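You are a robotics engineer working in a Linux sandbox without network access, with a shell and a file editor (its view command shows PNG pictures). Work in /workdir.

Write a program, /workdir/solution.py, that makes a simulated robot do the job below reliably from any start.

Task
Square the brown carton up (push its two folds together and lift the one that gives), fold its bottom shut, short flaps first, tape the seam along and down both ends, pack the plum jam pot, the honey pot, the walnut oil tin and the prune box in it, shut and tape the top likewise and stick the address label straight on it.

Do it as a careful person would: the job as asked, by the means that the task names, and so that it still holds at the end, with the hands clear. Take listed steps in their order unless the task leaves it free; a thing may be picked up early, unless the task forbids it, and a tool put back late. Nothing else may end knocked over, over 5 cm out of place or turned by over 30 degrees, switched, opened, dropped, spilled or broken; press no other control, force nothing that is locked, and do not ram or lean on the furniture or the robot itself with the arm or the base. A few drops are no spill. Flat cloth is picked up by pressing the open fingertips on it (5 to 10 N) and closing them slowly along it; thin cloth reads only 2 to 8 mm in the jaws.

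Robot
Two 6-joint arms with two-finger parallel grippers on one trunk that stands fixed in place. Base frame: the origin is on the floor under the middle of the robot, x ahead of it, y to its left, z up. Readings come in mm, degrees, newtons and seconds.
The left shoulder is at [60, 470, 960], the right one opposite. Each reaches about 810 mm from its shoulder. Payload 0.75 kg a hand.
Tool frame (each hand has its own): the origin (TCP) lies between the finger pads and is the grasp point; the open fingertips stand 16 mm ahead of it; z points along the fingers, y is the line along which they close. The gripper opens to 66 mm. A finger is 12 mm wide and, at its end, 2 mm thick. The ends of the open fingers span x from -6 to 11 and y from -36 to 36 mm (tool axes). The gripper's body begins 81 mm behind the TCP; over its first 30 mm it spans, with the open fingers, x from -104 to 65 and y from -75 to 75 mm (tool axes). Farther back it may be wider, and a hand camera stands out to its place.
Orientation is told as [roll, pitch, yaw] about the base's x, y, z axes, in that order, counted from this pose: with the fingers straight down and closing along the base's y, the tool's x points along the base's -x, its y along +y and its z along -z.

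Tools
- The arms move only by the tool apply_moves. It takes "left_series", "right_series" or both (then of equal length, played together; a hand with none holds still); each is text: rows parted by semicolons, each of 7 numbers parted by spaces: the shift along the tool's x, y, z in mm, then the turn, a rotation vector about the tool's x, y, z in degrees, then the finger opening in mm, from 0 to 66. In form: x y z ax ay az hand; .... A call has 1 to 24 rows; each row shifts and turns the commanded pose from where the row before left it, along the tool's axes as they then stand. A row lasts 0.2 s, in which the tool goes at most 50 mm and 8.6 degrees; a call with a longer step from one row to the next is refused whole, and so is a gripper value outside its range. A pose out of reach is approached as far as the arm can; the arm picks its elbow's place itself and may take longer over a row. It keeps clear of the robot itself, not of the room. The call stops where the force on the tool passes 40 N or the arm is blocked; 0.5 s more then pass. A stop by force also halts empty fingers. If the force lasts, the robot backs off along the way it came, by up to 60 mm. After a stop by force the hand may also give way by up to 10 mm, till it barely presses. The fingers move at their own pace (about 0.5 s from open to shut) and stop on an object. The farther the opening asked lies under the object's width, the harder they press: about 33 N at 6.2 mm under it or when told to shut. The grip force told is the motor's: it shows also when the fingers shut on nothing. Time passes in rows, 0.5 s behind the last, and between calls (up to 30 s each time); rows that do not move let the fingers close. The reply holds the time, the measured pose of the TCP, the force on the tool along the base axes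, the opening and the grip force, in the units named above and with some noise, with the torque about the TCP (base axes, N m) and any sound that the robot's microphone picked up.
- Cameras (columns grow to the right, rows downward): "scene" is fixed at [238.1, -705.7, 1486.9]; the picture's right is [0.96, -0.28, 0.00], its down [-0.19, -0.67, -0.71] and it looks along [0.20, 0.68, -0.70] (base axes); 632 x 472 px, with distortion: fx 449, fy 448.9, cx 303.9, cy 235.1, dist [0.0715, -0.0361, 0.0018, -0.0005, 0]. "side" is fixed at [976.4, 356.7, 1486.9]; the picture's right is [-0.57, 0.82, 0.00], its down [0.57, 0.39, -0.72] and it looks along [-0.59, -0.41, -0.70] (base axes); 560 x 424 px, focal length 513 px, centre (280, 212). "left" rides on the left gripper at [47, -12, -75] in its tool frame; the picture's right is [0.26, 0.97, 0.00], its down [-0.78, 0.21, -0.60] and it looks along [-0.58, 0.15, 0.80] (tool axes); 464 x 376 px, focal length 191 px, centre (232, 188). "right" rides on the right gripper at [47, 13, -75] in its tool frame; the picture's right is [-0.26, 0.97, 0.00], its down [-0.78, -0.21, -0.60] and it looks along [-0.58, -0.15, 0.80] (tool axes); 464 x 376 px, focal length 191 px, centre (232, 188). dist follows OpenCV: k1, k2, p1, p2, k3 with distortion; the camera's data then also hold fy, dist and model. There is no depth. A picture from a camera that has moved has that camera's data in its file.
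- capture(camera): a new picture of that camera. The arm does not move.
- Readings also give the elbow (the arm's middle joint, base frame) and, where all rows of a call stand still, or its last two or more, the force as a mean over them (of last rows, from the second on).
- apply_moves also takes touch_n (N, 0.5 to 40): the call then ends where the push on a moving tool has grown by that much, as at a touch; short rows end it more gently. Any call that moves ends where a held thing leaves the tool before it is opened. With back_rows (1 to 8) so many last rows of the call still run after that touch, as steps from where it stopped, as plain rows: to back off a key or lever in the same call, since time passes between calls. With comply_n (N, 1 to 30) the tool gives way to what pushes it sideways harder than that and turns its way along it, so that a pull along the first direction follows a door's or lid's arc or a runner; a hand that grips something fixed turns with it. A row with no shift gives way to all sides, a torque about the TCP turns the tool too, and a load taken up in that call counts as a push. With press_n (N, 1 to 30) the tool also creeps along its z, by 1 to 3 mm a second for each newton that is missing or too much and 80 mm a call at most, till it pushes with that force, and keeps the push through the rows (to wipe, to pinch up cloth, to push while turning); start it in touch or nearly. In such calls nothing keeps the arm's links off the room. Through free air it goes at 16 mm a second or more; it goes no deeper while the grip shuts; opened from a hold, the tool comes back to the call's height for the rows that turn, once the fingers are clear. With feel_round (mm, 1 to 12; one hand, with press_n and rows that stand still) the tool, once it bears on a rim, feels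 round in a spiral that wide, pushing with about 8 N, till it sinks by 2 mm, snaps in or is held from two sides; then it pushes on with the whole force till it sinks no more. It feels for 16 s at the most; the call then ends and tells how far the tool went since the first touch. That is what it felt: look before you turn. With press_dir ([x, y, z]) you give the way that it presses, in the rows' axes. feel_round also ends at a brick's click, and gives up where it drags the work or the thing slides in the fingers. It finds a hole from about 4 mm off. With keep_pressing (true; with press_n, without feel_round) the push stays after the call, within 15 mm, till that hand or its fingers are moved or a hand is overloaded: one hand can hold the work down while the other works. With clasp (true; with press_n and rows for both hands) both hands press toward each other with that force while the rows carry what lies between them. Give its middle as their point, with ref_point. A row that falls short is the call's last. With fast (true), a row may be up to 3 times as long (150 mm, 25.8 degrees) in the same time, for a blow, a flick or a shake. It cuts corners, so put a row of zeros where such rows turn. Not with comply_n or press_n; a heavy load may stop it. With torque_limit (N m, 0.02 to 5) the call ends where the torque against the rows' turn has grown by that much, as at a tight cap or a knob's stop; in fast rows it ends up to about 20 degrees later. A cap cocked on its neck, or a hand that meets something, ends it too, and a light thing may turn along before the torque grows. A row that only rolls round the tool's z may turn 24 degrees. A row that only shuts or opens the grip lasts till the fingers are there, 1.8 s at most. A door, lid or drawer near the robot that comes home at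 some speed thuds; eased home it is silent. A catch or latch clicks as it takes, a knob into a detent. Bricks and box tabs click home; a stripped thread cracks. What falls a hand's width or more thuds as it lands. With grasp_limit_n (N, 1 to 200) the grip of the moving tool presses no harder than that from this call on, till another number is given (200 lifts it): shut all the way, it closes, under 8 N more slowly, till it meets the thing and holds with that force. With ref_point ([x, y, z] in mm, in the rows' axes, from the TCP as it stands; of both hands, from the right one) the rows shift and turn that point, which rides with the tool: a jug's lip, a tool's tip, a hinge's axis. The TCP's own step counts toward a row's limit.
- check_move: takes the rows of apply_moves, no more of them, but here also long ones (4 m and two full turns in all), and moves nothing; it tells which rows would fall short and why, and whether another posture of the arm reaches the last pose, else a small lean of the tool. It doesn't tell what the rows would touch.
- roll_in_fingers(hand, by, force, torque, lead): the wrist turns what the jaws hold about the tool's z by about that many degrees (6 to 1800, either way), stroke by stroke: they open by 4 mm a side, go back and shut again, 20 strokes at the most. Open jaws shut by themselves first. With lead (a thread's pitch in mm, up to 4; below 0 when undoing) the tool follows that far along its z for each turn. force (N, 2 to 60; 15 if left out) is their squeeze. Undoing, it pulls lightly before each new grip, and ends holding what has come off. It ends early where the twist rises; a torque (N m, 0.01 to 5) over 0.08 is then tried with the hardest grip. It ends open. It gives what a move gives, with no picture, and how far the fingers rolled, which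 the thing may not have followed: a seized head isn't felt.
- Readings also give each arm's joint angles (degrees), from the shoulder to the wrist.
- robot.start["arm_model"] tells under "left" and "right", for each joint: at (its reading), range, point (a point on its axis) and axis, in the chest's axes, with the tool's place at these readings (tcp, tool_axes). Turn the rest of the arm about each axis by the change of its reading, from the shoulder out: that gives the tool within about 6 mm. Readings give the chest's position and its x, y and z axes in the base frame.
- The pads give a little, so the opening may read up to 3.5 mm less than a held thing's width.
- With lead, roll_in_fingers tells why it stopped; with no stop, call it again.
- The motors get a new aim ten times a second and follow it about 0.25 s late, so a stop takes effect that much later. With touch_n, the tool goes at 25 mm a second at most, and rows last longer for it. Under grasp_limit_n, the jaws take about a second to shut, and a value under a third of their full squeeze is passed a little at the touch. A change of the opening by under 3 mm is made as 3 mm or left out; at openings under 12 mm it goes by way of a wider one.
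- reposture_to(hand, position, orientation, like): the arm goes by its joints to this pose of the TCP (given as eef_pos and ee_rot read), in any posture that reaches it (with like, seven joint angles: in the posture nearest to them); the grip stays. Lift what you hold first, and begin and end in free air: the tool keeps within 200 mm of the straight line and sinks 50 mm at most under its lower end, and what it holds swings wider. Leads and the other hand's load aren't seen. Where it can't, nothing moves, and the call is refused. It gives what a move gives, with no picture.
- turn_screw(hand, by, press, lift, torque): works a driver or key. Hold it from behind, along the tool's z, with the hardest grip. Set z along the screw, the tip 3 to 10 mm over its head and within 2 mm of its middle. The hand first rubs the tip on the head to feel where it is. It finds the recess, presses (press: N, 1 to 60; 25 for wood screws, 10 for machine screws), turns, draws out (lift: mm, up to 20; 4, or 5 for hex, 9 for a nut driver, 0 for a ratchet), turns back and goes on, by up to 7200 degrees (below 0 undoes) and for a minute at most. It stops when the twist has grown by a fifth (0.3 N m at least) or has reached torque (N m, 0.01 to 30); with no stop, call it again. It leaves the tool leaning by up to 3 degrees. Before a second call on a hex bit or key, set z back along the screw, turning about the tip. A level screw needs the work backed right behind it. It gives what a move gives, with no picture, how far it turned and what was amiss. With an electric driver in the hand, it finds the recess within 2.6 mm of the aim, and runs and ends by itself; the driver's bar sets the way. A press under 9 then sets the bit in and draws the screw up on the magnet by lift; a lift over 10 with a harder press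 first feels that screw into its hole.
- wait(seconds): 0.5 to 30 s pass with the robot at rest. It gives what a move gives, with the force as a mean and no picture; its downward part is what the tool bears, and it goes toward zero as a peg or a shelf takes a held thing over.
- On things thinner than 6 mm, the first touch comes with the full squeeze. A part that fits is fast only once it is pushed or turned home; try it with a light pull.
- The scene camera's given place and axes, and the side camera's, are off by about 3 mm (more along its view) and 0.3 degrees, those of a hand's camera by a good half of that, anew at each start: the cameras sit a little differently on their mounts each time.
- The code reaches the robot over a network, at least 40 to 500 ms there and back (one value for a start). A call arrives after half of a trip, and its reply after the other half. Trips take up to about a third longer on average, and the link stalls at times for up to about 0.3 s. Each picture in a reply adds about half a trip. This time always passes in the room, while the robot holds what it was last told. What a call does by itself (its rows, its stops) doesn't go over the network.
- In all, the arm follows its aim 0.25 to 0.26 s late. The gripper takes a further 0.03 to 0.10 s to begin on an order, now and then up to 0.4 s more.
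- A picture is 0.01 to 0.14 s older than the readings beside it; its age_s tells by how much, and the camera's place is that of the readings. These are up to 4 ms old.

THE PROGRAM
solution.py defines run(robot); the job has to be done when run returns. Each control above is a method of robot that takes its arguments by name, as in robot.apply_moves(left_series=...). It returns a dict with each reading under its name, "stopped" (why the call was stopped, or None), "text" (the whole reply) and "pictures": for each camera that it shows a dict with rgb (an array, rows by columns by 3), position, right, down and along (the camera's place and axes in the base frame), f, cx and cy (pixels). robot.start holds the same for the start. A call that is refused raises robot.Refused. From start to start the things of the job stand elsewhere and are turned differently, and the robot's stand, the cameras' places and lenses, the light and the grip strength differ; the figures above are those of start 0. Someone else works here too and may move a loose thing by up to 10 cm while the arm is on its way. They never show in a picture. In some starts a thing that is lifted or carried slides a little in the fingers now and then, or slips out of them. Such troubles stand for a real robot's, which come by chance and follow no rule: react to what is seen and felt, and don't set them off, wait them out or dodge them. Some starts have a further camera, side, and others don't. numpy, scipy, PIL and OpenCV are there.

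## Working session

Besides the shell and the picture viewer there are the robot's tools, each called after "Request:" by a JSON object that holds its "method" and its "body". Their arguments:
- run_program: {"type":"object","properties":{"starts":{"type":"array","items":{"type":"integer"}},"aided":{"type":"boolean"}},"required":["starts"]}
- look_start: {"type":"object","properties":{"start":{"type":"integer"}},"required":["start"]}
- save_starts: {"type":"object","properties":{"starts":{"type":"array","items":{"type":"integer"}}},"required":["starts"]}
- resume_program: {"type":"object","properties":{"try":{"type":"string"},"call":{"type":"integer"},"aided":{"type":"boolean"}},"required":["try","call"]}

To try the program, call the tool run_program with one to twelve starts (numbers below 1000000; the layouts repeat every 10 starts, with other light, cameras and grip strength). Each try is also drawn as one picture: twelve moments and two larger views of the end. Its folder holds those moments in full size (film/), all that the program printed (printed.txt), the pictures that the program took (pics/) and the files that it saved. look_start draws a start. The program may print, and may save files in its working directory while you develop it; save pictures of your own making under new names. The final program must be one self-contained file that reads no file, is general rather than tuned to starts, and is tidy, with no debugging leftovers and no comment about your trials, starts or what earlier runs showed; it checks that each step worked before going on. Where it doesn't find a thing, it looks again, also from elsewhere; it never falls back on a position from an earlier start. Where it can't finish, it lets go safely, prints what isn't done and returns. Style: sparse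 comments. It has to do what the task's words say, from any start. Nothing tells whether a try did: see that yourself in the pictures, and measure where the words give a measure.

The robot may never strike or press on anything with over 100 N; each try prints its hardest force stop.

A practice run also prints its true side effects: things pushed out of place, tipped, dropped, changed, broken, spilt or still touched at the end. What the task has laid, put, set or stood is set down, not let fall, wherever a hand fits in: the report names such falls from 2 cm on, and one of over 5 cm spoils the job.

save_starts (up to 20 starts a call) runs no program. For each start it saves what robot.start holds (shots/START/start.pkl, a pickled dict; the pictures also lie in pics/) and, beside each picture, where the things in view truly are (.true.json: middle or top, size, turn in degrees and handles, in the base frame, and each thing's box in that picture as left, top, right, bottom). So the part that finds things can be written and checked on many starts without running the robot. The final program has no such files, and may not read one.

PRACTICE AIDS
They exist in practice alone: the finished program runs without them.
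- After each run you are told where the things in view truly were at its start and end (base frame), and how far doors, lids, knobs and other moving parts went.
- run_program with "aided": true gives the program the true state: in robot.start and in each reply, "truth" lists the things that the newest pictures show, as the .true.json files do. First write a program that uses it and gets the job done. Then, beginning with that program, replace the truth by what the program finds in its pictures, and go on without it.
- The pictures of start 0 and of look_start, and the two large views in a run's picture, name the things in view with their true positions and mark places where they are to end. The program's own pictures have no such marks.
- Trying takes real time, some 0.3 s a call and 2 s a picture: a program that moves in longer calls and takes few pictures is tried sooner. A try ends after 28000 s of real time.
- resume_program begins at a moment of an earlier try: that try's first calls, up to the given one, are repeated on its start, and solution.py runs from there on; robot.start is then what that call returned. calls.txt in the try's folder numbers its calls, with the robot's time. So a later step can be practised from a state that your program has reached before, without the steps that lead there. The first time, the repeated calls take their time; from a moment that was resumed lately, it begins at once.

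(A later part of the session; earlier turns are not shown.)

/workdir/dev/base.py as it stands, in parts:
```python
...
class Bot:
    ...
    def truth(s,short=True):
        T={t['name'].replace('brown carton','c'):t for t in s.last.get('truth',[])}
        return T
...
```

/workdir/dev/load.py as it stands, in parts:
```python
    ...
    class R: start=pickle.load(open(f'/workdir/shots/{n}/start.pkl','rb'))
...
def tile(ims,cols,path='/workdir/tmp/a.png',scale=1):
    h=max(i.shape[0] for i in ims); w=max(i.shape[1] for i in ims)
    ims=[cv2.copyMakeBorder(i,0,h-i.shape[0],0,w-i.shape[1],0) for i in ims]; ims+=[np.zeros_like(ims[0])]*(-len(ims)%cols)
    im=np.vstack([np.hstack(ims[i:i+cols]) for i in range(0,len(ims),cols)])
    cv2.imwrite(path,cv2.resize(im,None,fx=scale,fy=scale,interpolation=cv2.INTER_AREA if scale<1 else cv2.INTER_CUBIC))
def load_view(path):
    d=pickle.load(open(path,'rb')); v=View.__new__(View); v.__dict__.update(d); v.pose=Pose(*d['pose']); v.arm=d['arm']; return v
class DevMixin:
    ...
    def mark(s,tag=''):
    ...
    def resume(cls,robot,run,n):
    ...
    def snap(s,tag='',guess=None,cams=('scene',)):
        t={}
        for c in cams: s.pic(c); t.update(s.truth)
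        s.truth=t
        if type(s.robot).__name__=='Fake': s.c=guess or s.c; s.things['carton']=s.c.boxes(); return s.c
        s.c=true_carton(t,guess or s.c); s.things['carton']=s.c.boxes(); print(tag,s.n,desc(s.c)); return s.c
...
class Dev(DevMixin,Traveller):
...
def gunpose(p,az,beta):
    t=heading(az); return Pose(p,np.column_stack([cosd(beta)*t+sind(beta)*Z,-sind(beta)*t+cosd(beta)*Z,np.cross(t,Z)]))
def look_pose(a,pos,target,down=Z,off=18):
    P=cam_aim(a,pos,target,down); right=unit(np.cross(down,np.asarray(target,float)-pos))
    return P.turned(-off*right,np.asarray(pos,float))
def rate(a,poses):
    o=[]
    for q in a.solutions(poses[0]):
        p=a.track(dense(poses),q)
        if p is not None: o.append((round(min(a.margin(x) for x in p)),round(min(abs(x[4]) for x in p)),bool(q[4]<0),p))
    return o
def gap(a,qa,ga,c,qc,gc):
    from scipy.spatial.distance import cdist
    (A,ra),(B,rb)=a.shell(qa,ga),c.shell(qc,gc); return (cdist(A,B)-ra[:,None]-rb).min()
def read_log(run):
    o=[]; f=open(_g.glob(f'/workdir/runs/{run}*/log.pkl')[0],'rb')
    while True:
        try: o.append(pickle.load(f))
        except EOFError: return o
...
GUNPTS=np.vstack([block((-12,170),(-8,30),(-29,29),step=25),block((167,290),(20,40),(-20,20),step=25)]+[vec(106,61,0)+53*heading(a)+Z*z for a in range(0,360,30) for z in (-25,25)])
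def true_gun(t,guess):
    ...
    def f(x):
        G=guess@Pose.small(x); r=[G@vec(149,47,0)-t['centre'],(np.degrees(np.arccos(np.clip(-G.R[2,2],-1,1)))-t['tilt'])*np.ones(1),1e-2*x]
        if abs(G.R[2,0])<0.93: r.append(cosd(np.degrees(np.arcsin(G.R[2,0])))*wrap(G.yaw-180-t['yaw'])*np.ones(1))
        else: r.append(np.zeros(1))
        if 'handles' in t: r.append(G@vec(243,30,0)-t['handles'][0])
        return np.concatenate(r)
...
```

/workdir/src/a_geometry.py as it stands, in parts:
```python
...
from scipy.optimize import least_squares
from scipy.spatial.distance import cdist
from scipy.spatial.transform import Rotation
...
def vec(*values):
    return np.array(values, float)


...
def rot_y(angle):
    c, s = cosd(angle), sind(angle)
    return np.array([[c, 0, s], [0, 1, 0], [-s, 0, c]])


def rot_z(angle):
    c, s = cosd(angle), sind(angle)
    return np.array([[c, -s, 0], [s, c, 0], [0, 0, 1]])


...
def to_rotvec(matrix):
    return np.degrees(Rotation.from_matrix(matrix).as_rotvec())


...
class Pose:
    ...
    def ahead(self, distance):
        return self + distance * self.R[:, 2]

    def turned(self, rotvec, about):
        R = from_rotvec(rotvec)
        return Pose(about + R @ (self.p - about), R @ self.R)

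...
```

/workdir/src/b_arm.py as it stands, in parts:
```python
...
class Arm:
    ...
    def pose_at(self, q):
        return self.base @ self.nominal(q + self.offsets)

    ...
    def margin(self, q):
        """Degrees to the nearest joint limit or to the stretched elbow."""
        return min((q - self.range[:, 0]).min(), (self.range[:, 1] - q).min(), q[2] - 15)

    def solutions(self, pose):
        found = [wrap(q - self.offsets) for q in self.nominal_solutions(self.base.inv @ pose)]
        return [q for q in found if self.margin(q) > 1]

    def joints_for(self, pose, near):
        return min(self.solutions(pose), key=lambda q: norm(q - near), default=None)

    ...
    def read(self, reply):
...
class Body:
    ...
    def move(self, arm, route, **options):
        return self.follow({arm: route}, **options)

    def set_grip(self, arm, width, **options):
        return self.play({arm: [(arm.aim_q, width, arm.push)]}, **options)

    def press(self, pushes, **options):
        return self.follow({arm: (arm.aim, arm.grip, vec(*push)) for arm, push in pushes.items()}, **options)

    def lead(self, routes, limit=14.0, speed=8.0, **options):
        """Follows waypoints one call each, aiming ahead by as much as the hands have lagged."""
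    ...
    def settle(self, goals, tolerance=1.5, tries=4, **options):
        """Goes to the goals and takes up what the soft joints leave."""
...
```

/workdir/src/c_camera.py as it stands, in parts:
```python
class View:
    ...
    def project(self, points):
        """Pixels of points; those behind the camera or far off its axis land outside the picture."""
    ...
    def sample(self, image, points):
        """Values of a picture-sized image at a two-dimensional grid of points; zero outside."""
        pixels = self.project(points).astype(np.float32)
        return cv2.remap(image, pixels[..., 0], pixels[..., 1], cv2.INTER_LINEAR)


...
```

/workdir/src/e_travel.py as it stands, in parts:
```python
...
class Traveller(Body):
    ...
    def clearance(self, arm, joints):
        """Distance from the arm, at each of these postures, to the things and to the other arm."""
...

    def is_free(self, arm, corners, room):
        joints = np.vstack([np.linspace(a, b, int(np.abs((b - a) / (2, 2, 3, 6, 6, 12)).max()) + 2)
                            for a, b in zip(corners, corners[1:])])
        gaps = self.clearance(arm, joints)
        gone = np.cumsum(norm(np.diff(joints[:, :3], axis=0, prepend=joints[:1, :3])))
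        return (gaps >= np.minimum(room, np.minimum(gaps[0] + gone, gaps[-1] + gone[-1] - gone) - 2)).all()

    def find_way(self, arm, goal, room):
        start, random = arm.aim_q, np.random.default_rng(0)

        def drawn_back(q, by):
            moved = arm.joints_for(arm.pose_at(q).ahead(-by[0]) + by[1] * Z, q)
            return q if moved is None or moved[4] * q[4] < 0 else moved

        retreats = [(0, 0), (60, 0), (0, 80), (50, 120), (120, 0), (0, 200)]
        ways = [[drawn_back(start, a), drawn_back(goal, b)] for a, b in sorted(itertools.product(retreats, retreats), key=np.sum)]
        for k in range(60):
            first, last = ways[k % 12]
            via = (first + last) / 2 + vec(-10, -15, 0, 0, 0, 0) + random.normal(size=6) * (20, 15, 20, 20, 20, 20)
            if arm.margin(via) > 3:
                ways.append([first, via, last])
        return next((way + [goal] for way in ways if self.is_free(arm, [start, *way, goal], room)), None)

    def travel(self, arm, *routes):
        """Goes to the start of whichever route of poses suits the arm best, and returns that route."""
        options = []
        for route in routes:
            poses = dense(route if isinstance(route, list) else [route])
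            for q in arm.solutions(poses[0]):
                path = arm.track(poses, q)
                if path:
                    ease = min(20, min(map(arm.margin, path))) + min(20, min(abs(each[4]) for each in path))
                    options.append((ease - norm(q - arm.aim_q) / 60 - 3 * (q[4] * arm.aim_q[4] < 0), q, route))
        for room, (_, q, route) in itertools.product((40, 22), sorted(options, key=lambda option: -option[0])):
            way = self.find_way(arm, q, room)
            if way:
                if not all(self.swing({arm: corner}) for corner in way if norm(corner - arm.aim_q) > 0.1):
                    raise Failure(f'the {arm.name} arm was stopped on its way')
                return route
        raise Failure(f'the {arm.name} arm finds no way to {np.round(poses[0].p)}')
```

```bash
cd /workdir && python - <<'EOF'
exec(open('/workdir/dev/load.py').read())
H=Pose((178,30,0),rot_y(-44)@rot_z(180)); ims=[]
for f in sorted(_g.glob('/workdir/runs/038_start3/v*.pkl')):
    v=load_view(f); ims.append(v.rgb[:,:,::-1])
    if 'red tape gun' in v.truth and v.arm is None:
        P=Pose(*v.tools[0][:2]); g=true_gun(v.truth,P@H.inv); h=g.inv@P; print(f[-9:],h.p,to_rotvec(h.R@rot_z(180)),v.truth['red tape gun'])
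tile([ims[i] for i in (0,2,4,5,6,7,8)],4,scale=.7)
EOF
```

```text
v0282.pkl [183.7  30.3  -4. ] [ -9.9 -34.7   7.4] {'name': 'red tape gun', 'centre': [680.0, 203.0, 774.0], 'size': [307.0, 125.0, 58.0], 'yaw': -86.0, 'tilt': 7, 'foot_top_z': [734.0, 813.0], 'handles': [[656.0, 295.0, 770.0]]}
v0283.pkl [183.7  30.3  -4. ] [ -9.9 -34.7   7.4] {'name': 'red tape gun', 'centre': [680.0, 203.0, 774.0], 'size': [307.0, 125.0, 58.0], 'yaw': -86.0, 'tilt': 7, 'foot_top_z': [734.0, 813.0], 'handles': [[656.0, 295.0, 770.0]]}
v0285.pkl [184.2  30.2  -4.3] [ -0.1 -44.1   0.8] {'name': 'red tape gun', 'centre': [617.0, 225.0, 986.0], 'size': [307.0, 125.0, 58.0], 'yaw': -87.0, 'tilt': 20, 'foot_top_z': [916.0, 1056.0], 'handles': [[596.0, 317.0, 995.0]]}
v0286.pkl [184.1  30.8  -4.1] [ -0.2 -44.    0.4] {'name': 'red tape gun', 'centre': [616.0, 225.0, 986.0], 'size': [307.0, 125.0, 58.0], 'yaw': -87.0, 'tilt': 20, 'foot_top_z': [916.0, 1056.0], 'handles': [[596.0, 317.0, 995.0]]}
v0295.pkl [184.5  29.9  -5.1] [  2.5 -44.2  -0.8] {'name': 'red tape gun', 'centre': [286.0, -130.0, 1019.0], 'size': [307.0, 125.0, 58.0], 'yaw': 56.0, 'tilt': 90, 'foot_top_z': [863.0, 1175.0], 'handles': [[296.0, -120.0, 1113.0]]}
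v0296.pkl [184.5  29.9  -5.1] [  2.5 -44.2  -0.8] {'name': 'red tape gun', 'centre': [286.0, -130.0, 1019.0], 'size': [307.0, 125.0, 58.0], 'yaw': 56.0, 'tilt': 90, 'foot_top_z': [863.0, 1174.0], 'handles': [[296.0, -120.0, 1113.0]]}
```

View /workdir/tmp/a.png

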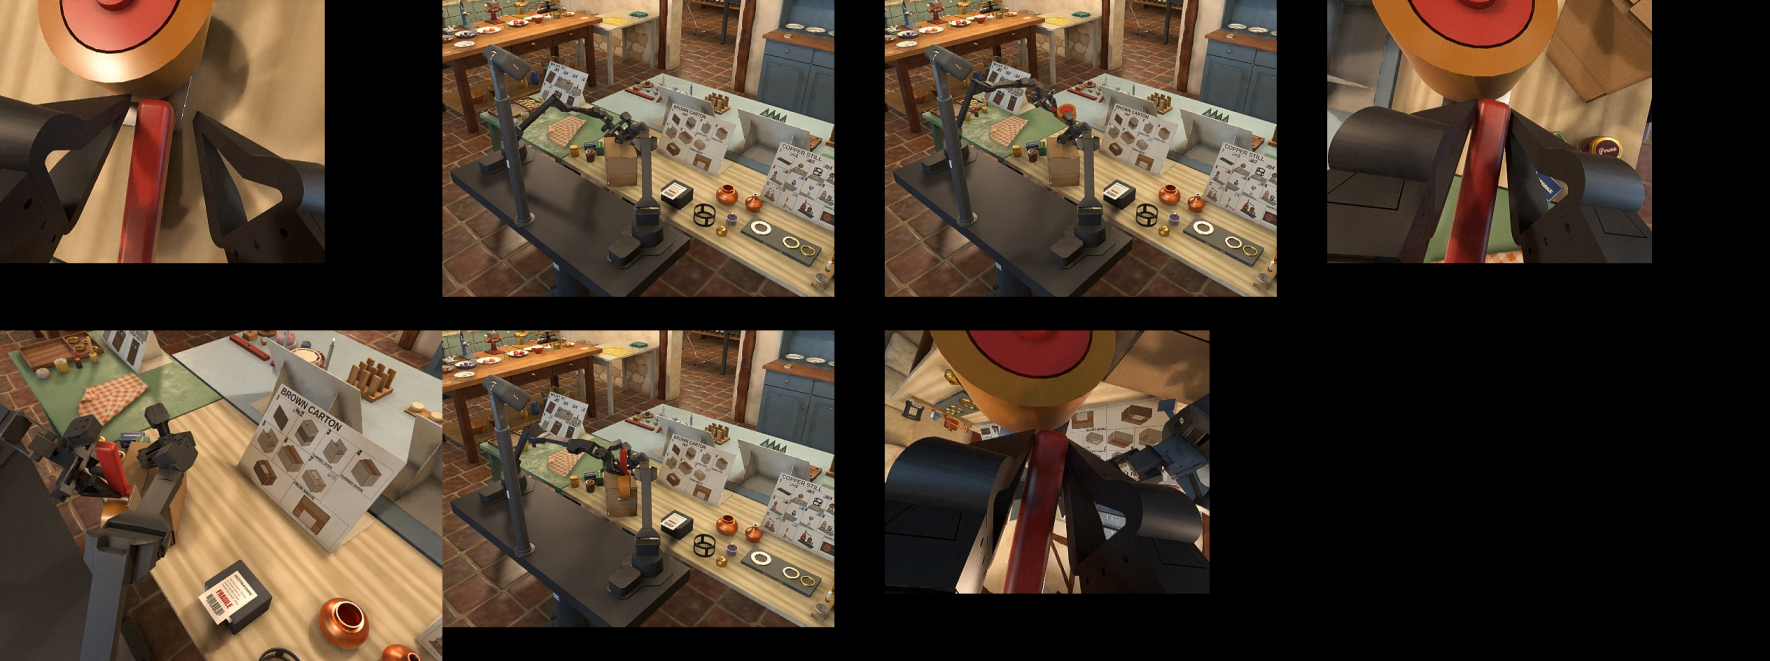

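```bash
cd /workdir
cat > solution.py <<'EOF'
exec(open('/workdir/dev/load.py').read())
def run(robot):
    b=Dev.resume(robot,'038_start3',298); L=b.left; R=b.right; c=b.c; real=type(robot).__name__!='Fake'
    az=c.pose.yaw; U=c.pose.R[:,0]; top=c.pose.p+52.3*Z; T=Pose(top,rot_z(az))
    H=Pose((184.3,30,-4.5),rot_y(-44)@rot_z(180)); L.push_at=H.inv.p
    def gun(tag,cams=('side',)):
        b.snap(tag,cams=cams)
        if real:
            g=true_gun(b.truth,L.pose@H.inv); h=g.inv@L.pose; print('   H',h.p,to_rotvec(h.R@rot_z(180)),'roller',T.inv@g.p,'rigid',T.inv@(L.pose@H.inv.p),'f',L.force@T.R,[n for n in b.truth if 'tape' in n and 'gun' not in n])
    def GP(u,z,be,fu=0,fz=0): return gunpose(top+u*U+z*Z,az,be)@H,0,4.5*Z+fu*U+fz*Z
    b.lead({L:[GP(-135,-45,95),GP(-124,-45,95),GP(-115,-45,95,3),GP(-110,-45,95,4)]}); gun('wall')
    b.lead({L:[GP(-110,-30,95,4),GP(-110,-15,95,4)]}); gun('wall2'); b.mark('wall')
    b.lead({L:[GP(-110,-2,92,4),GP(-106,6,90,3,-3),GP(-98,9,88,2,-6),GP(-85,9,88,2,-10)]}); gun('top'); b.mark('top')
    b.press({R:0*Z}); b.settle({R:R.pose+20*Z},tolerance=6); b.move(R,R.aim.ahead(-60)+vec(50,-40,0)); gun('Rfree')
    b.travel(R,look_pose(R,vec(420,-230,1080),top+vec(0,-20,0),down=-Z)); gun('look',('right','side')); b.mark('look')
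    b.lead({L:[GP(u,9,85,2,-10) for u in (-60,-30,0)]}); gun('mid',('right','side'))
    b.lead({L:[GP(u,9,be,2,-10) for u,be in ((30,80),(60,72),(90,65))]}); gun('end',('right','side')); b.mark('end')
EOF
python dev/dry.py
```

```text
dry okcall 311 gap 22 palm [373. 186.] margin [46. 23.] q4 [58, 48]
call 313 gap 22 palm [373. 186.] margin [46. 23.] q4 [58, 48]
call 314 gap 22 palm [373. 186.] margin [46. 23.] q4 [58, 48]
call 315 gap 21 palm [373. 206.] margin [46. 24.] q4 [58, 50]
```

Request:
{"method": "resume_program", "body": {"try": "038_start3", "call": 298, "aided": true}}

```text
start 3: the program ran to its end; ended at 454 s after 38 calls; force stops 0; side effects: pk gun is still touched; picture: runs/039_start3/film.png
truly, at the start (base frame, mm): brown carton middle [473.0, 35.0, 742.0], turned -90.0 degrees; plum jam pot middle [407.0, 255.0, 771.0], turned -152.0 degrees; brown carton inside top [428.0, 35.0, 818.0], turned -90.0 degrees; honey pot middle [384.0, 364.0, 771.0], turned 133.0 degrees; walnut oil tin middle [505.0, 248.0, 770.0], turned 145.0 degrees; prune box middle [498.0, 345.0, 760.0], turned 54.0 degrees; address label middle [410.0, -340.0, 815.0], turned -90.0 degrees; brown carton back bottom flap middle [384.0, -115.0, 751.0], turned to 0.0 degrees (shut 90.0, open 0.0); brown carton left bottom flap middle [388.0, 70.0, 748.0], turned to 0.0 degrees (shut 90.0, open 0.0); brown carton right bottom flap middle [388.0, -150.0, 744.0], turned to -0.0 degrees (shut 90.0, open 0.0); brown carton front bottom flap middle [384.0, 35.0, 742.0], turned to 0.0 degrees (shut 90.0, open 0.0); brown carton left wall middle [473.0, 70.0, 748.0], turned to 2.0 degrees (shut 90.0, open 0.0); brown carton back wall middle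 [473.0, -115.0, 751.0], turned to 178.0 degrees (shut 90.0, open 0.0); brown carton right wall middle [473.0, -150.0, 744.0], turned to 2.0 degrees (shut 90.0, open 0.0); brown carton left top flap middle [558.0, 70.0, 748.0], turned to 0.0 degrees (shut 90.0, open 0.0); red tape gun middle [677.0, 211.0, 769.0], turned -90.0 degrees
truly, at the end (base frame, mm): brown carton middle [570.0, 213.0, 866.0], turned -145.0 degrees; plum jam pot middle [407.0, 256.0, 771.0], turned -153.0 degrees; brown carton inside top [615.0, 151.0, 911.0], turned -145.0 degrees; honey pot middle [384.0, 364.0, 771.0], turned 133.0 degrees; walnut oil tin middle [502.0, 276.0, 770.0], turned 138.0 degrees; prune box middle [499.0, 349.0, 760.0], turned 58.0 degrees; address label middle [410.0, -340.0, 815.0], turned -90.0 degrees; red tape gun middle [489.0, 109.0, 1060.0], turned -128.0 degrees; brown carton front bottom flap middle [588.0, 189.0, 940.0], turned to 53.0 degrees (shut 90.0, open 0.0); brown carton right bottom flap middle [553.0, 105.0, 913.0], turned to 89.8 degrees (shut 90.0, open 0.0); brown carton back bottom flap middle [636.0, 109.0, 940.0], turned to 53.0 degrees (shut 90.0, open 0.0); brown carton right wall middle [521.0, 84.0, 866.0], turned to 87.4 degrees (shut 90.0, open 0.0); brown carton left bottom flap middle [671.0, 193.0, 911.0], turned to 93.0 degrees (shut 90.0, open 0.0); brown carton back wall middle [654.0, 85.0, 866.0], turned to 92.6 degrees (shut 90.0, open 0.0); label feeder middle [436.0, -340.0, 777.0], turned -90.0 degrees; brown carton left wall middle [703.0, 214.0, 866.0], turned to 87.4 degrees (shut 90.0, open 0.0)
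truly, parts that move: brown carton back bottom flap turns from 90 (shut) to 0 (open) degrees: 0 at the start, 0 to 90.3 on the way, 53 at the end; brown carton left bottom flap turns from 90 (shut) to 0 (open) degrees: 0 at the start, 0 to 93 on the way, 93 at the end; brown carton right bottom flap turns from 90 (shut) to 0 (open) degrees: -0 at the start, -0 to 90.6 on the way, 89.8 at the end; brown carton front bottom flap turns from 90 (shut) to 0 (open) degrees: 0 at the start, 0 to 90.4 on the way, 53 at the end; brown carton left wall turns from 90 (shut) to 0 (open) degrees: 2 at the start, 2 to 87.4 on the way, 87.4 at the end; brown carton back wall turns from 90 (shut) to 0 (open) degrees: 178 at the start, 92.5 to 178 on the way, 92.6 at the end; brown carton right wall turns from 90 (shut) to 0 (open) degrees: 2 at the start, 2 to 87.5 on the way, 87.4 at the end; brown carton left top flap turns from 90 (shut) to 0 (open) degrees: 0 at the start, 0 to 0 on the way, 0 at the end
  >> 301 None ['heard: rip']
wall 303 p[416.5  24.9 866.4] az48.9 up[-0.0, -0.0, -1.0] sh87 fb=90 bb=90 lb=93 rb=90
   H [191.4  30.9  -4. ] [  2.8 -48.    6.1] roller [-130.8  -14.2  -55.3] rigid [-110.3   -1.7  -44.7] f [-19.7 -18.7  -1.1] []
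  >> 304 None ['heard: rip']
wall2 306 p[417.5  25.9 867.6] az49.0 up[-0.01, -0.01, -1.0] sh87 fb=90 bb=90 lb=93 rb=91
   H [192.3  30.8  -3.6] [  2.9 -47.9   6. ] roller [-128.3  -13.8  -25.7] rigid [-107.9   -1.7  -14.2] f [ -0.3   7.5 -11.2] []
MARK wall 307
  >> 308 None ['heard: rip']
top 312 p[416.7  25.  866.4] az49.0 up[-0.0, -0.0, -1.0] sh87 fb=90 bb=90 lb=93 rb=91
   H [191.4  29.8  -3.4] [  5.  -48.2   4.6] roller [-129.9    0.3  -12.7] rigid [-108.4   13.8   -5.3] f [-15.3 -15.    1.9] []
MARK top 313
Rfree 319 p[488.5  34.1 866.2] az49.7 up[0.0, 0.0, -1.0] sh87 fb=53 bb=53 lb=93 rb=90
   H [193.7  29.7  -3.9] [  1.3 -48.3   1.4] roller [-76.2 -10.  -13.6] rigid [-69.6   3.8  -3.7] f [ -8.  -15.1   0.3] []
look 324 p[488.9  35.2 866.3] az49.4 up[-0.0, -0.0, -1.0] sh87 fb=53 bb=53 lb=93 rb=90
   H [192.5  30.5  -4.2] [  2.9 -48.3   0.3] roller [-73.6 -10.  -12.3] rigid [-69.    5.1  -3.8] f [-4.3 -8.9 -2.5] []
MARK look 325
mid 330 p[539.   87.8 866.3] az42.9 up[-0.0, -0.0, -1.0] sh87 fb=53 bb=53 lb=93 rb=90
   H [193.   29.9  -4.2] [  2.7 -48.2   0.6] roller [  0.5  -5.2 -14.1] rigid [ 7.   9.2 -5. ] f [ -5.9 -19.9   1.1] []
end 335 p[612.  149.  866.2] az35.6 up[0.0, 0.0, -1.0] sh87 fb=53 bb=53 lb=93 rb=90
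   H [193.7  30.1  -3.5] [  0.9 -47.8   0.8] roller [ 98.   -4.3 -13.9] rigid [105.    7.2  -6.2] f [-3.6 13.2 -8.9] []
MARK end 336
```

```bash
cd /workdir && python - <<'EOF'
exec(open('/workdir/dev/load.py').read())
ims=[]
for f in sorted(_g.glob('/workdir/runs/039_start3/v*.pkl')):
    v=load_view(f); im=v.rgb[:,:,::-1]
    ims.append(im if v.arm else cv2.resize(im[130:290,170:350],None,fx=2.5,fy=2.5,interpolation=cv2.INTER_CUBIC))
tile(ims,4,scale=.9)
b=Dev.resume(None,'038_start3',298); L=b.left; T=Pose(b.c.pose.p+52.3*Z,rot_z(b.c.pose.yaw)); H=Pose((184.3,30,-4.5),rot_y(-44)@rot_z(180))
for n,t,s,(l,r) in read_log('039')[:14]: print(n,T.inv@(L.pose_at(l[0])@H.inv.p),T.inv@(L.pose_at(l[1])@H.inv.p),l[2]@T.R,l[3]@T.R,l[4])
EOF
```

```text
299 [-130.6   -2.2  -45.3] [-126.2    0.1  -42. ] [-14.8 -21.4  -1.8] [-0.1  0.2 -0.2] 21.8
300 [-129.8    3.5  -45.6] [-117.6    1.2  -41.6] [-16.2 -20.4  -0.4] [ 0.4 -0.1  0.2] 21.8
301 [-121.7    1.2  -45.5] [-104.3   -1.4  -41.2] [-19.1 -18.7   0.4] [0.4 0.7 0.2] 22.1
302 [-110.3   -1.7  -44.7] [-96.8  -3.  -41.5] [-19.7 -18.7  -1.1] [0.2 0.6 0.2] 23.1
304 [-109.1   -1.7  -31.4] [-96.6  -2.5 -26.7] [ -8.5  -3.5 -10.6] [-0.3  0.9 -0.1] 23.1
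305 [-107.9   -1.7  -14.2] [-96.8  -1.9 -10.7] [ -0.3   7.5 -11.2] [-0.3  0.8 -0.2] 23.1
307 [-107.7   -0.9  -14. ] [-96.8  -1.9 -10.7] [ -0.8   7.5 -11. ] [-0.3  0.9 -0.2] 23.1
308 [-107.1   -2.8   -1.2] [-97.2  -1.7   2. ] [-11.9  -9.   -7.5] [0.2 0.5 0.2] 23.1
309 [-108.9    2.5   -0.4] [-94.2  -0.5   9.6] [-16.7 -18.1   1.1] [0.1 0.4 0.2] 23.1
310 [-108.4    7.3    0.9] [-86.   -1.   16.1] [-16.4 -19.1   2.6] [0.2 0.4 0.2] 23.1
311 [-108.4   13.8   -5.3] [-73.8  -2.2  17.1] [-15.3 -15.    1.9] [0.1 0.7 0. ] 23.1
313 [-108.4   13.8   -5.3] [-73.8  -2.2  17.1] [-14.7 -15.2   1. ] [0.  0.6 0. ] 23.1
314 [-83.3   6.3  -4.2] [-73.8  -2.2  17.1] [ -8.4 -13.6  -0.6] [-0.1  0.5 -0.1] 23.1
315 [-75.2   4.4  -4.2] [-73.8  -2.2  17.1] [ -6.5 -14.2  -0.7] [-0.2  0.3 -0.1] 22.1
```

View /workdir/tmp/a.png

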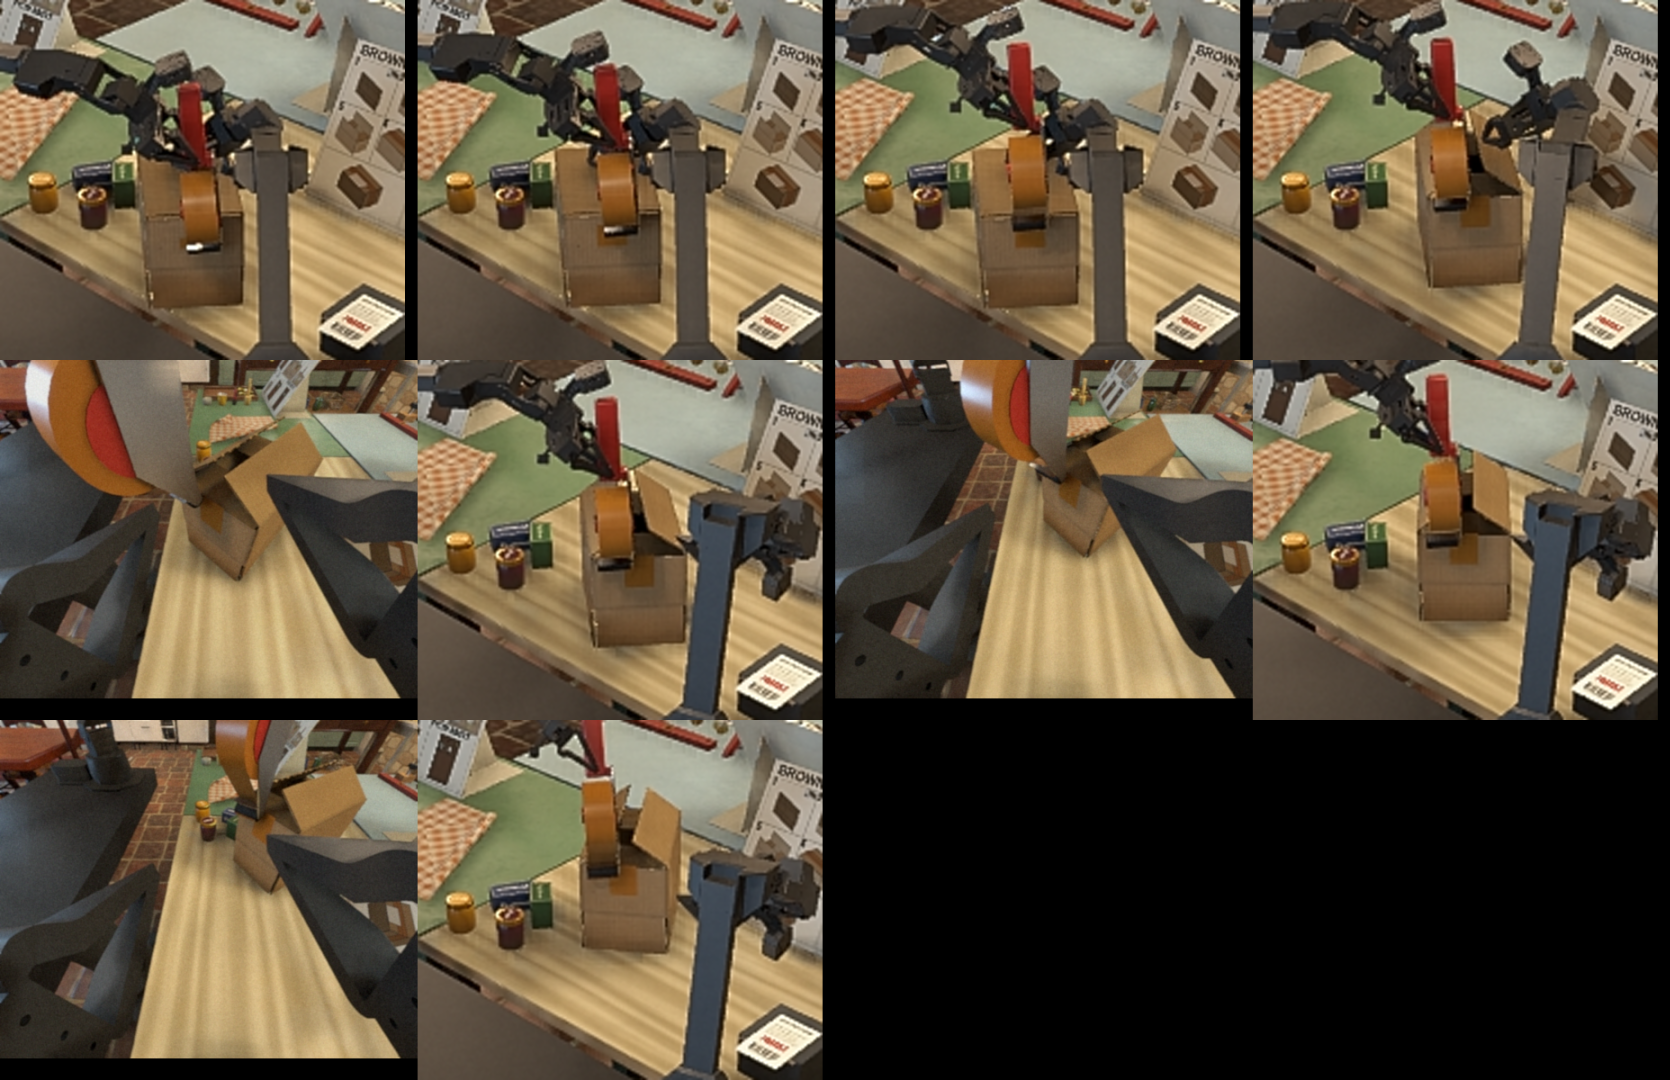

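```bash
cd /workdir && python - <<'EOF'
exec(open('/workdir/dev/load.py').read())
H=Pose((192,30,-4),rot_y(-48)@rot_z(180))
def side(v,G,z,s=3,x0=-40,x1=330,y0=-40,y1=130):
    P=G@np.stack([*np.meshgrid(np.arange(x0,x1,1/s),np.arange(y1,y0,-1/s)),np.full((int((y1-y0)*s),int((x1-x0)*s)),z)],-1)
    im=v.sample(v.rgb[:,:,::-1].copy(),P)
    for x in range(0,x1,20): cv2.line(im,(int((x-x0)*s),0),(int((x-x0)*s),im.shape[0]),(255,255,0) if x%100==0 else (90,90,0),1)
    for y in range(-20,y1,20): cv2.line(im,(0,int((y1-y)*s)),(im.shape[1],int((y1-y)*s)),(255,255,0) if y%100==0 else (90,90,0),1)
    return im
ims=[]
G=Pose((630,62,769),np.column_stack([Y,X,-Z]))
fs=sorted(_g.glob('/workdir/runs/013_start3/v*.pkl')); 
best=[]
for f in fs+sorted(_g.glob('/workdir/runs/012_start3/v*.pkl')):
    v=load_view(f)
    if v.arm:
        uv=v.project(G@np.array([[0,0,0],[100,60,0],[290,30,0]])); 
        if (uv>0).all() and (uv<[464,376]).all(): print(f[-28:],v.pose.p,uv.round().tolist()); best.append(v)
for v in best[:2]: ims.append(side(v,G,-27))
f=sorted(_g.glob('/workdir/runs/039_start3/v*.pkl'))
v=load_view(f[4]); v2=load_view(f[5]); g=true_gun(v2.truth,Pose(*v.tools[0][:2])@H.inv); ims.append(side(v,g,28)); print(g.inv@v.pose.p)
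tile(ims,1)
EOF
```

```text
[166.2 118.  171.2]
```

View /workdir/tmp/a.png

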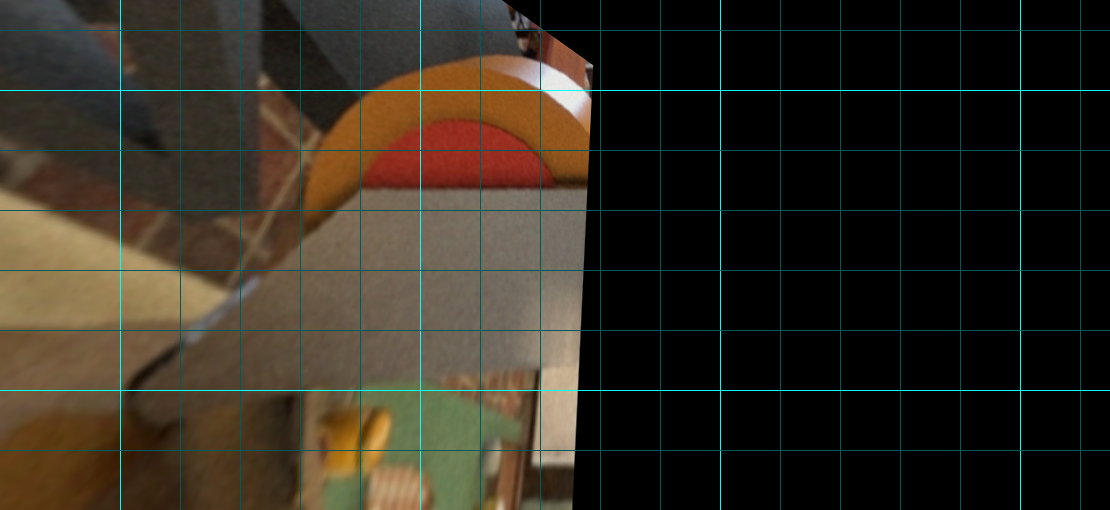

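```bash
cd /workdir && sed -i 's/G@vec(149,47,0)/G@vec(140,50.5,0)/; s/G@vec(243,30,0)/G@vec(234,33.5,0)/; s/^GUNPTS=.*/GUNPTS=np.vstack([block((-12,170),(0,30),(-29,29),step=25),block((174,294),(23,43),(-20,20),step=25)]+[vec(103,60,0)+50*heading(a)+Z*z for a in range(0,360,30) for z in (-25,25)])/' dev/load.py
cat > solution.py <<'EOF'
exec(open('/workdir/dev/load.py').read())
def run(robot):
    b=Dev.resume(robot,'037_start3',271); L=b.left; R=b.right; c=b.c; real=type(robot).__name__!='Fake'
    G=Pose((626.5,71,769),np.column_stack([Y,X,-Z])); P=G@Pose((182,33.5,2),rot_y(-36)@rot_z(180)); P=P.turned(-19*Y,P.p)
    del b.things['gun']; L.grip=50
    az=c.pose.yaw; U=c.pose.R[:,0]; top=c.pose.p+52.3*Z; T=Pose(top,rot_z(az))
    H=Pose((182,33.5,-2),rot_y(-47)@rot_z(180))
    def gun(tag,cams=('side',)):
        b.snap(tag,cams=cams)
        if real:
            g=true_gun(b.truth,L.pose@H.inv); h=g.inv@L.pose; print('   H',h.p,to_rotvec(h.R@rot_z(180)),'roller',T.inv@g.p,'rigid',T.inv@(L.pose@H.inv.p),'f',L.force@T.R); return h
        return H
    b.travel(L,[P.ahead(-60)+20*Z,P.ahead(-45),P]); b.move(L,[P.ahead(-45),P],speed=12); b.settle({L:P}); b.set_grip(L,0)
    L.load=H.inv@GUNPTS
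    b.move(L,[(P+20*Z,0,4.5*Z),P+120*Z+vec(-10,20,0),P+230*Z+vec(-60,30,0)],speed=12,rest=1)
    def GP(u,z,be,fu=0,fz=0): return gunpose(top+u*U+z*Z,az,be)@H,0,4.5*Z+fu*U+fz*Z
    b.travel(L,[GP(*x)[0] for x in ((-150,-50,95),(-124,0,90),(-110,22,85),(0,12,80),(110,12,60),(124,-40,25))]); H=gun('start'); L.push_at=H.inv.p; b.H=H
    b.settle({L:GP(-140,-55,95)[0]}); gun('start'); b.mark('start')
    b.lead({L:[GP(-124,-55,95),GP(-118,-55,95,1)]}); gun('wall')
    b.lead({L:[GP(-118,-45,95,1,2),GP(-118,-35,95,1,3)]}); gun('wall2')
    b.lead({L:[GP(-116,-20,95,2,3),GP(-116,-5,95,2,3)]}); gun('wall3'); b.mark('wall')
    b.lead({L:[GP(-116,10,92,2,3),GP(-113,20,90,2,3),GP(-103,22,90,2,1)]}); gun('over'); b.mark('over')
    b.lead({L:[GP(-92,12,88,3,-4),GP(-80,10,88,3,-8)]}); gun('top'); b.mark('top')
EOF
python dev/dry.py
```

```text
Traceback (most recent call last):
  File "/workdir/dev/dry.py", line 31, in <module>
    runpy.run_path('/workdir/solution.py')['run'](Fake(int(sys.argv[1]) if len(sys.argv)>1 else 3))
    ~~~~~~~~~~~~~~~~~~~~~~~~~~~~~~~~~~~~~~~~~~~~~^^^^^^^^^^^^^^^^^^^^^^^^^^^^^^^^^^^^^^^^^^^^^^^^^^
  File "/workdir/solution.py", line 17, in run
    b.travel(L,[GP(*x)[0] for x in ((-150,-50,95),(-124,0,90),(-110,22,85),(0,12,80),(110,12,60),(124,-40,25))]); H=gun('start'); L.push_at=H.inv.p; b.H=H
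    ~~~~~~~~^^^^^^^^^^^^^^^^^^^^^^^^^^^^^^^^^^^^^^^^^^^^^^^^^^^^^^^^^^^^^^^^^^^^^^^^^^^^^^^^^^^^^^^^^^^^^^^^^^^^
  File "/workdir/src/e_travel.py", line 63, in travel
    raise Failure(f'the {arm.name} arm finds no way to {np.round(poses[0].p)}')
<run_path>.Failure: the left arm finds no way to [ 284. -124. 1047.]
```

```bash
cd /workdir && cat > tmp/t1.py <<'EOF'
exec(open('/workdir/dev/load.py').read())
b=Dev.resume(None,'037_start3',271); L=b.left; R=b.right; c=b.c; del b.things['gun']
az=c.pose.yaw; U=c.pose.R[:,0]; H=Pose((182,33.5,-2),rot_y(-47)@rot_z(180)); top=c.pose.p+52.3*Z
L.load=H.inv@GUNPTS; L.grip=22
def GP(u,z,be): return gunpose(top+u*U+z*Z,az,be)@H
for x in ((-150,-50,95),(-140,-55,90),(-124,0,90),(-110,22,85),(0,12,80),(110,12,60),(124,-40,25),(124,-50,35),(124,-50,45)):
    print(x,[(q.round().astype(int).tolist(),round(L.margin(q)),round(gap(L,q,22,R,R.aim_q,66))) for q in L.solutions(GP(*x))][:1])
EOF
python tmp/t1.py
```

```text
(-150, -50, 95) [([78, 38, 45, -33, 67, 39], 30, 40)]
(-140, -55, 90) [([74, 32, 57, -29, 59, 40], 38, 43)]
(-124, 0, 90) [([73, 31, 47, -26, 67, 33], 32, 38)]
(-110, 22, 85) [([68, 27, 50, -19, 66, 30], 35, 37)]
(0, 12, 80) [([52, 15, 69, -2, 54, 13], 54, 3)]
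(110, 12, 60) [([23, 19, 69, 38, 62, -18], 51, 6)]
(124, -40, 25) [([6, 42, 66, 72, 78, -33], 28, 21)]
(124, -50, 35) [([10, 36, 71, 66, 72, -35], 34, 31)]
(124, -50, 45) [([14, 29, 74, 58, 65, -34], 41, 23)]
```

```bash
cd /workdir && cat >> tmp/t1.py <<'EOF'
G=Pose((626.5,71,769),np.column_stack([Y,X,-Z])); P=G@Pose((182,33.5,2),rot_y(-36)@rot_z(180)); P=P.turned(-19*Y,P.p)
L.aim_q=L.solutions(P+230*Z+vec(-60,30,0))[0]; print(L.aim_q)
path=[GP(*x) for x in ((-150,-50,95),(-124,0,90),(-110,22,85),(0,12,80),(110,12,60),(124,-40,25))]
print([o[:3] for o in rate(L,path)])
q=L.solutions(path[0])[0]
print(b.clearance(L,np.linspace(L.aim_q,q,20)))
for room in (40,22,10): print(b.find_way(L,q,room))
EOF
python tmp/t1.py | tail -6
```

```text
[ 9.3 30.2 67.2 34.  66.4 80.5]
[(28, 52, False)]
[58.  23.5  1.8  0.   0.   0.   0.   0.   0.   0.   0.   0.   0.   0.   0.   0.   0.   0.  16.4 34.2]
None
None
[array([ 9.3, 30.2, 67.2, 34. , 66.4, 80.5]), array([49.1, 10.2, 29.6, 20.1, 33. , 55.7]), array([ 84.4,  24.7,  51. , -34.9,  76.9,  40.5]), array([ 77.9,  37.9,  45.5, -33.1,  67. ,  38.8])]
```

```bash
cd /workdir && python - <<'EOF'
s=open('src/e_travel.py').read()
a=s.index('    def is_free'); e=s.index('    def travel')
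s=s[:a]+'''    def find_way(self, arm, goal, room):
        """Corners of a short way by the joints that keeps this much room, or less only near its ends."""
        ends, random = np.array([arm.aim_q, goal]), np.random.default_rng(0)
        tight = self.clearance(arm, ends)

        def free(joints):
            wanted = np.minimum(room, (tight + cdist(joints[:, :3], ends[:, :3])).min(1) - 2)
            return self.clearance(arm, joints) >= wanted

        def passable(a, b):
            joints = np.linspace(a, b, int(np.abs((b - a) / (1.5, 1.5, 2, 5, 5, 10)).max()) + 2)
            return all(free(joints[k::4]).all() for k in (2, 0, 1, 3) if k < len(joints))

        if passable(*ends):
            return [goal]
        retreats = [arm.joints_for(arm.pose_at(q).ahead(-back) + up * Z, q)
                    for q in ends for back, up in ((50, 0), (0, 60), (50, 100), (120, 0), (0, 180))]
        strewn = ends[0] + random.random((150, 1)) * (goal - ends[0]) + vec(0, -20, 0, 0, 0, 0) + random.normal(size=(150, 6)) * 22
        corners = np.array([q for q in [*retreats, *strewn] if q is not None and arm.margin(q) > 3])
        corners = np.vstack([ends, corners[free(corners)]])
        weighted = corners * (1, 1, 0.7, 0.4, 0.4, 0.2)
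        costs, checked = cdist(weighted, weighted) ** 1.2 + 25, set()
        for _ in range(250):
            before = dijkstra(costs, indices=1, return_predecessors=True)[1]
            if before[0] < 0:
                break
            way = [0]
            while way[-1] != 1:
                way.append(before[way[-1]])
            for leg in zip(way, way[1:]):
                if leg not in checked and not passable(*corners[list(leg)]):
                    costs[leg] = costs[leg[::-1]] = 0
                    break
                checked.add(leg)
            else:
                return list(corners[way[1:]])
        return None

'''+s[e:]
open('src/e_travel.py','w').write(s)
g=open('src/a_geometry.py').read().replace('from scipy.spatial.distance','from scipy.sparse.csgraph import dijkstra\nfrom scipy.spatial.distance'); open('src/a_geometry.py','w').write(g)
EOF
time python tmp/t1.py | tail -3; time python dev/dry.py
```

```text
[array([30.9, 21.1, 51.2, 14.9, 43.1, 90.4]), array([70.9,  9.8, 49.4,  2.9, 53.6, 46.9]), array([ 77.9,  37.9,  45.5, -33.1,  67. ,  38.8])]
[array([30.9, 21.1, 51.2, 14.9, 43.1, 90.4]), array([70.9,  9.8, 49.4,  2.9, 53.6, 46.9]), array([ 77.9,  37.9,  45.5, -33.1,  67. ,  38.8])]
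[array([27.4, 11.6, 51.1, 22.8, 80.5, 16.8]), array([57.1, 20.1, 50.6, 11.3, 70.6, 46. ]), array([ 77.9,  37.9,  45.5, -33.1,  67. ,  38.8])]
dry ok
real	0m2.569s
user	0m2.653s
sys	0m0.103s
call 302 gap 24 palm [377. 186.] margin [41. 23.] q4 [63, 48]
call 304 gap 24 palm [377. 186.] margin [41. 23.] q4 [63, 48]

real	0m1.252s
user	0m1.390s
sys	0m0.064s
```

Request:
{"method": "resume_program", "body": {"try": "037_start3", "call": 271, "aided": true}}

```text
start 3: the program crashed; ended at 389 s after 9 calls; force stops 1, the hardest at 40 N; side effects: pk carton back bottom is still touched; pk carton front bottom is still touched; pk gun is still touched; picture: runs/040_start3/film.png
truly, at the start (base frame, mm): brown carton middle [473.0, 35.0, 742.0], turned -90.0 degrees; plum jam pot middle [407.0, 255.0, 771.0], turned -152.0 degrees; brown carton inside top [428.0, 35.0, 818.0], turned -90.0 degrees; honey pot middle [384.0, 364.0, 771.0], turned 133.0 degrees; walnut oil tin middle [505.0, 248.0, 770.0], turned 145.0 degrees; prune box middle [498.0, 345.0, 760.0], turned 54.0 degrees; address label middle [410.0, -340.0, 815.0], turned -90.0 degrees; brown carton back bottom flap middle [384.0, -115.0, 751.0], turned to 0.0 degrees (shut 90.0, open 0.0); brown carton left bottom flap middle [388.0, 70.0, 748.0], turned to 0.0 degrees (shut 90.0, open 0.0); brown carton right bottom flap middle [388.0, -150.0, 744.0], turned to -0.0 degrees (shut 90.0, open 0.0); brown carton front bottom flap middle [384.0, 35.0, 742.0], turned to 0.0 degrees (shut 90.0, open 0.0); brown carton left wall middle [473.0, 70.0, 748.0], turned to 2.0 degrees (shut 90.0, open 0.0); brown carton back wall middle [473.0, -115.0, 751.0], turned to 178.0 degrees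 (shut 90.0, open 0.0); brown carton right wall middle [473.0, -150.0, 744.0], turned to 2.0 degrees (shut 90.0, open 0.0); brown carton left top flap middle [558.0, 70.0, 748.0], turned to 0.0 degrees (shut 90.0, open 0.0); red tape gun middle [677.0, 211.0, 769.0], turned -90.0 degrees
truly, at the end (base frame, mm): brown carton middle [361.0, 78.0, 866.0], turned -131.0 degrees; plum jam pot middle [407.0, 256.0, 771.0], turned -153.0 degrees; brown carton inside top [418.0, 27.0, 911.0], turned -131.0 degrees; honey pot middle [384.0, 364.0, 771.0], turned 133.0 degrees; walnut oil tin middle [502.0, 276.0, 770.0], turned 138.0 degrees; prune box middle [499.0, 349.0, 760.0], turned 58.0 degrees; address label middle [410.0, -340.0, 815.0], turned -90.0 degrees; red tape gun middle [662.0, 207.0, 802.0], turned -89.0 degrees; brown carton back bottom flap middle [443.0, -3.0, 919.0], turned to 87.8 degrees (shut 90.0, open 0.0); brown carton front bottom flap middle [389.0, 53.0, 919.0], turned to 87.8 degrees (shut 90.0, open 0.0); brown carton back wall middle [472.0, -28.0, 866.0], turned to 92.5 degrees (shut 90.0, open 0.0); brown carton right bottom flap middle [369.0, -32.0, 913.0], turned to 89.8 degrees (shut 90.0, open 0.0); brown carton back top flap middle [471.0, -27.0, 778.0], turned to 1.9 degrees (shut 90.0, open 0.0); brown carton right wall middle [343.0, -60.0, 866.0], turned to 87.5 degrees (shut 90.0, open 0.0); brown carton front top flap middle [361.0, 77.0, 778.0], turned to 0.5 degrees (shut 90.0, open 0.0); brown carton right top flap middle [343.0, -60.0, 782.0], turned to -0.3 degrees (shut 90.0, open 0.0)
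truly, parts that move: brown carton back bottom flap turns from 90 (shut) to 0 (open) degrees: 0 at the start, 0 to 90.3 on the way, 87.8 at the end; brown carton left bottom flap turns from 90 (shut) to 0 (open) degrees: 0 at the start, 0 to 0 on the way, 0 at the end; brown carton right bottom flap turns from 90 (shut) to 0 (open) degrees: -0 at the start, -0 to 90.1 on the way, 89.8 at the end; brown carton front bottom flap turns from 90 (shut) to 0 (open) degrees: 0 at the start, 0 to 90.3 on the way, 87.8 at the end; brown carton left wall turns from 90 (shut) to 0 (open) degrees: 2 at the start, 2 to 2 on the way, 2 at the end; brown carton back wall turns from 90 (shut) to 0 (open) degrees: 178 at the start, 92.5 to 178 on the way, 92.5 at the end; brown carton right wall turns from 90 (shut) to 0 (open) degrees: 2 at the start, 2 to 87.5 on the way, 87.5 at the end; brown carton left top flap turns from 90 (shut) to 0 (open) degrees: 0 at the start, 0 to 0 on the way, 0 at the end
  >> 280 stopped in row 8 (left hand): the force on the tool passed its limit a []
Traceback (most recent call last):
  File "solution.py", line 17, in run
    b.travel(L,[GP(*x)[0] for x in ((-150,-50,95),(-124,0,90),(-110,22,85),(0,12,80),(110,12,60),(124,-40,25))]); H=gun('start'); L.push_at=H.inv.p; b.H=H
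    ~~~~~~~~^^^^^^^^^^^^^^^^^^^^^^^^^^^^^^^^^^^^^^^^^^^^^^^^^^^^^^^^^^^^^^^^^^^^^^^^^^^^^^^^^^^^^^^^^^^^^^^^^^^^
  File "/workdir/src/e_travel.py", line 78, in travel
    raise Failure(f'the {arm.name} arm finds no way to {np.round(poses[0].p)}')
<run_path>.Failure: the left arm finds no way to [ 284. -124. 1047.]
```

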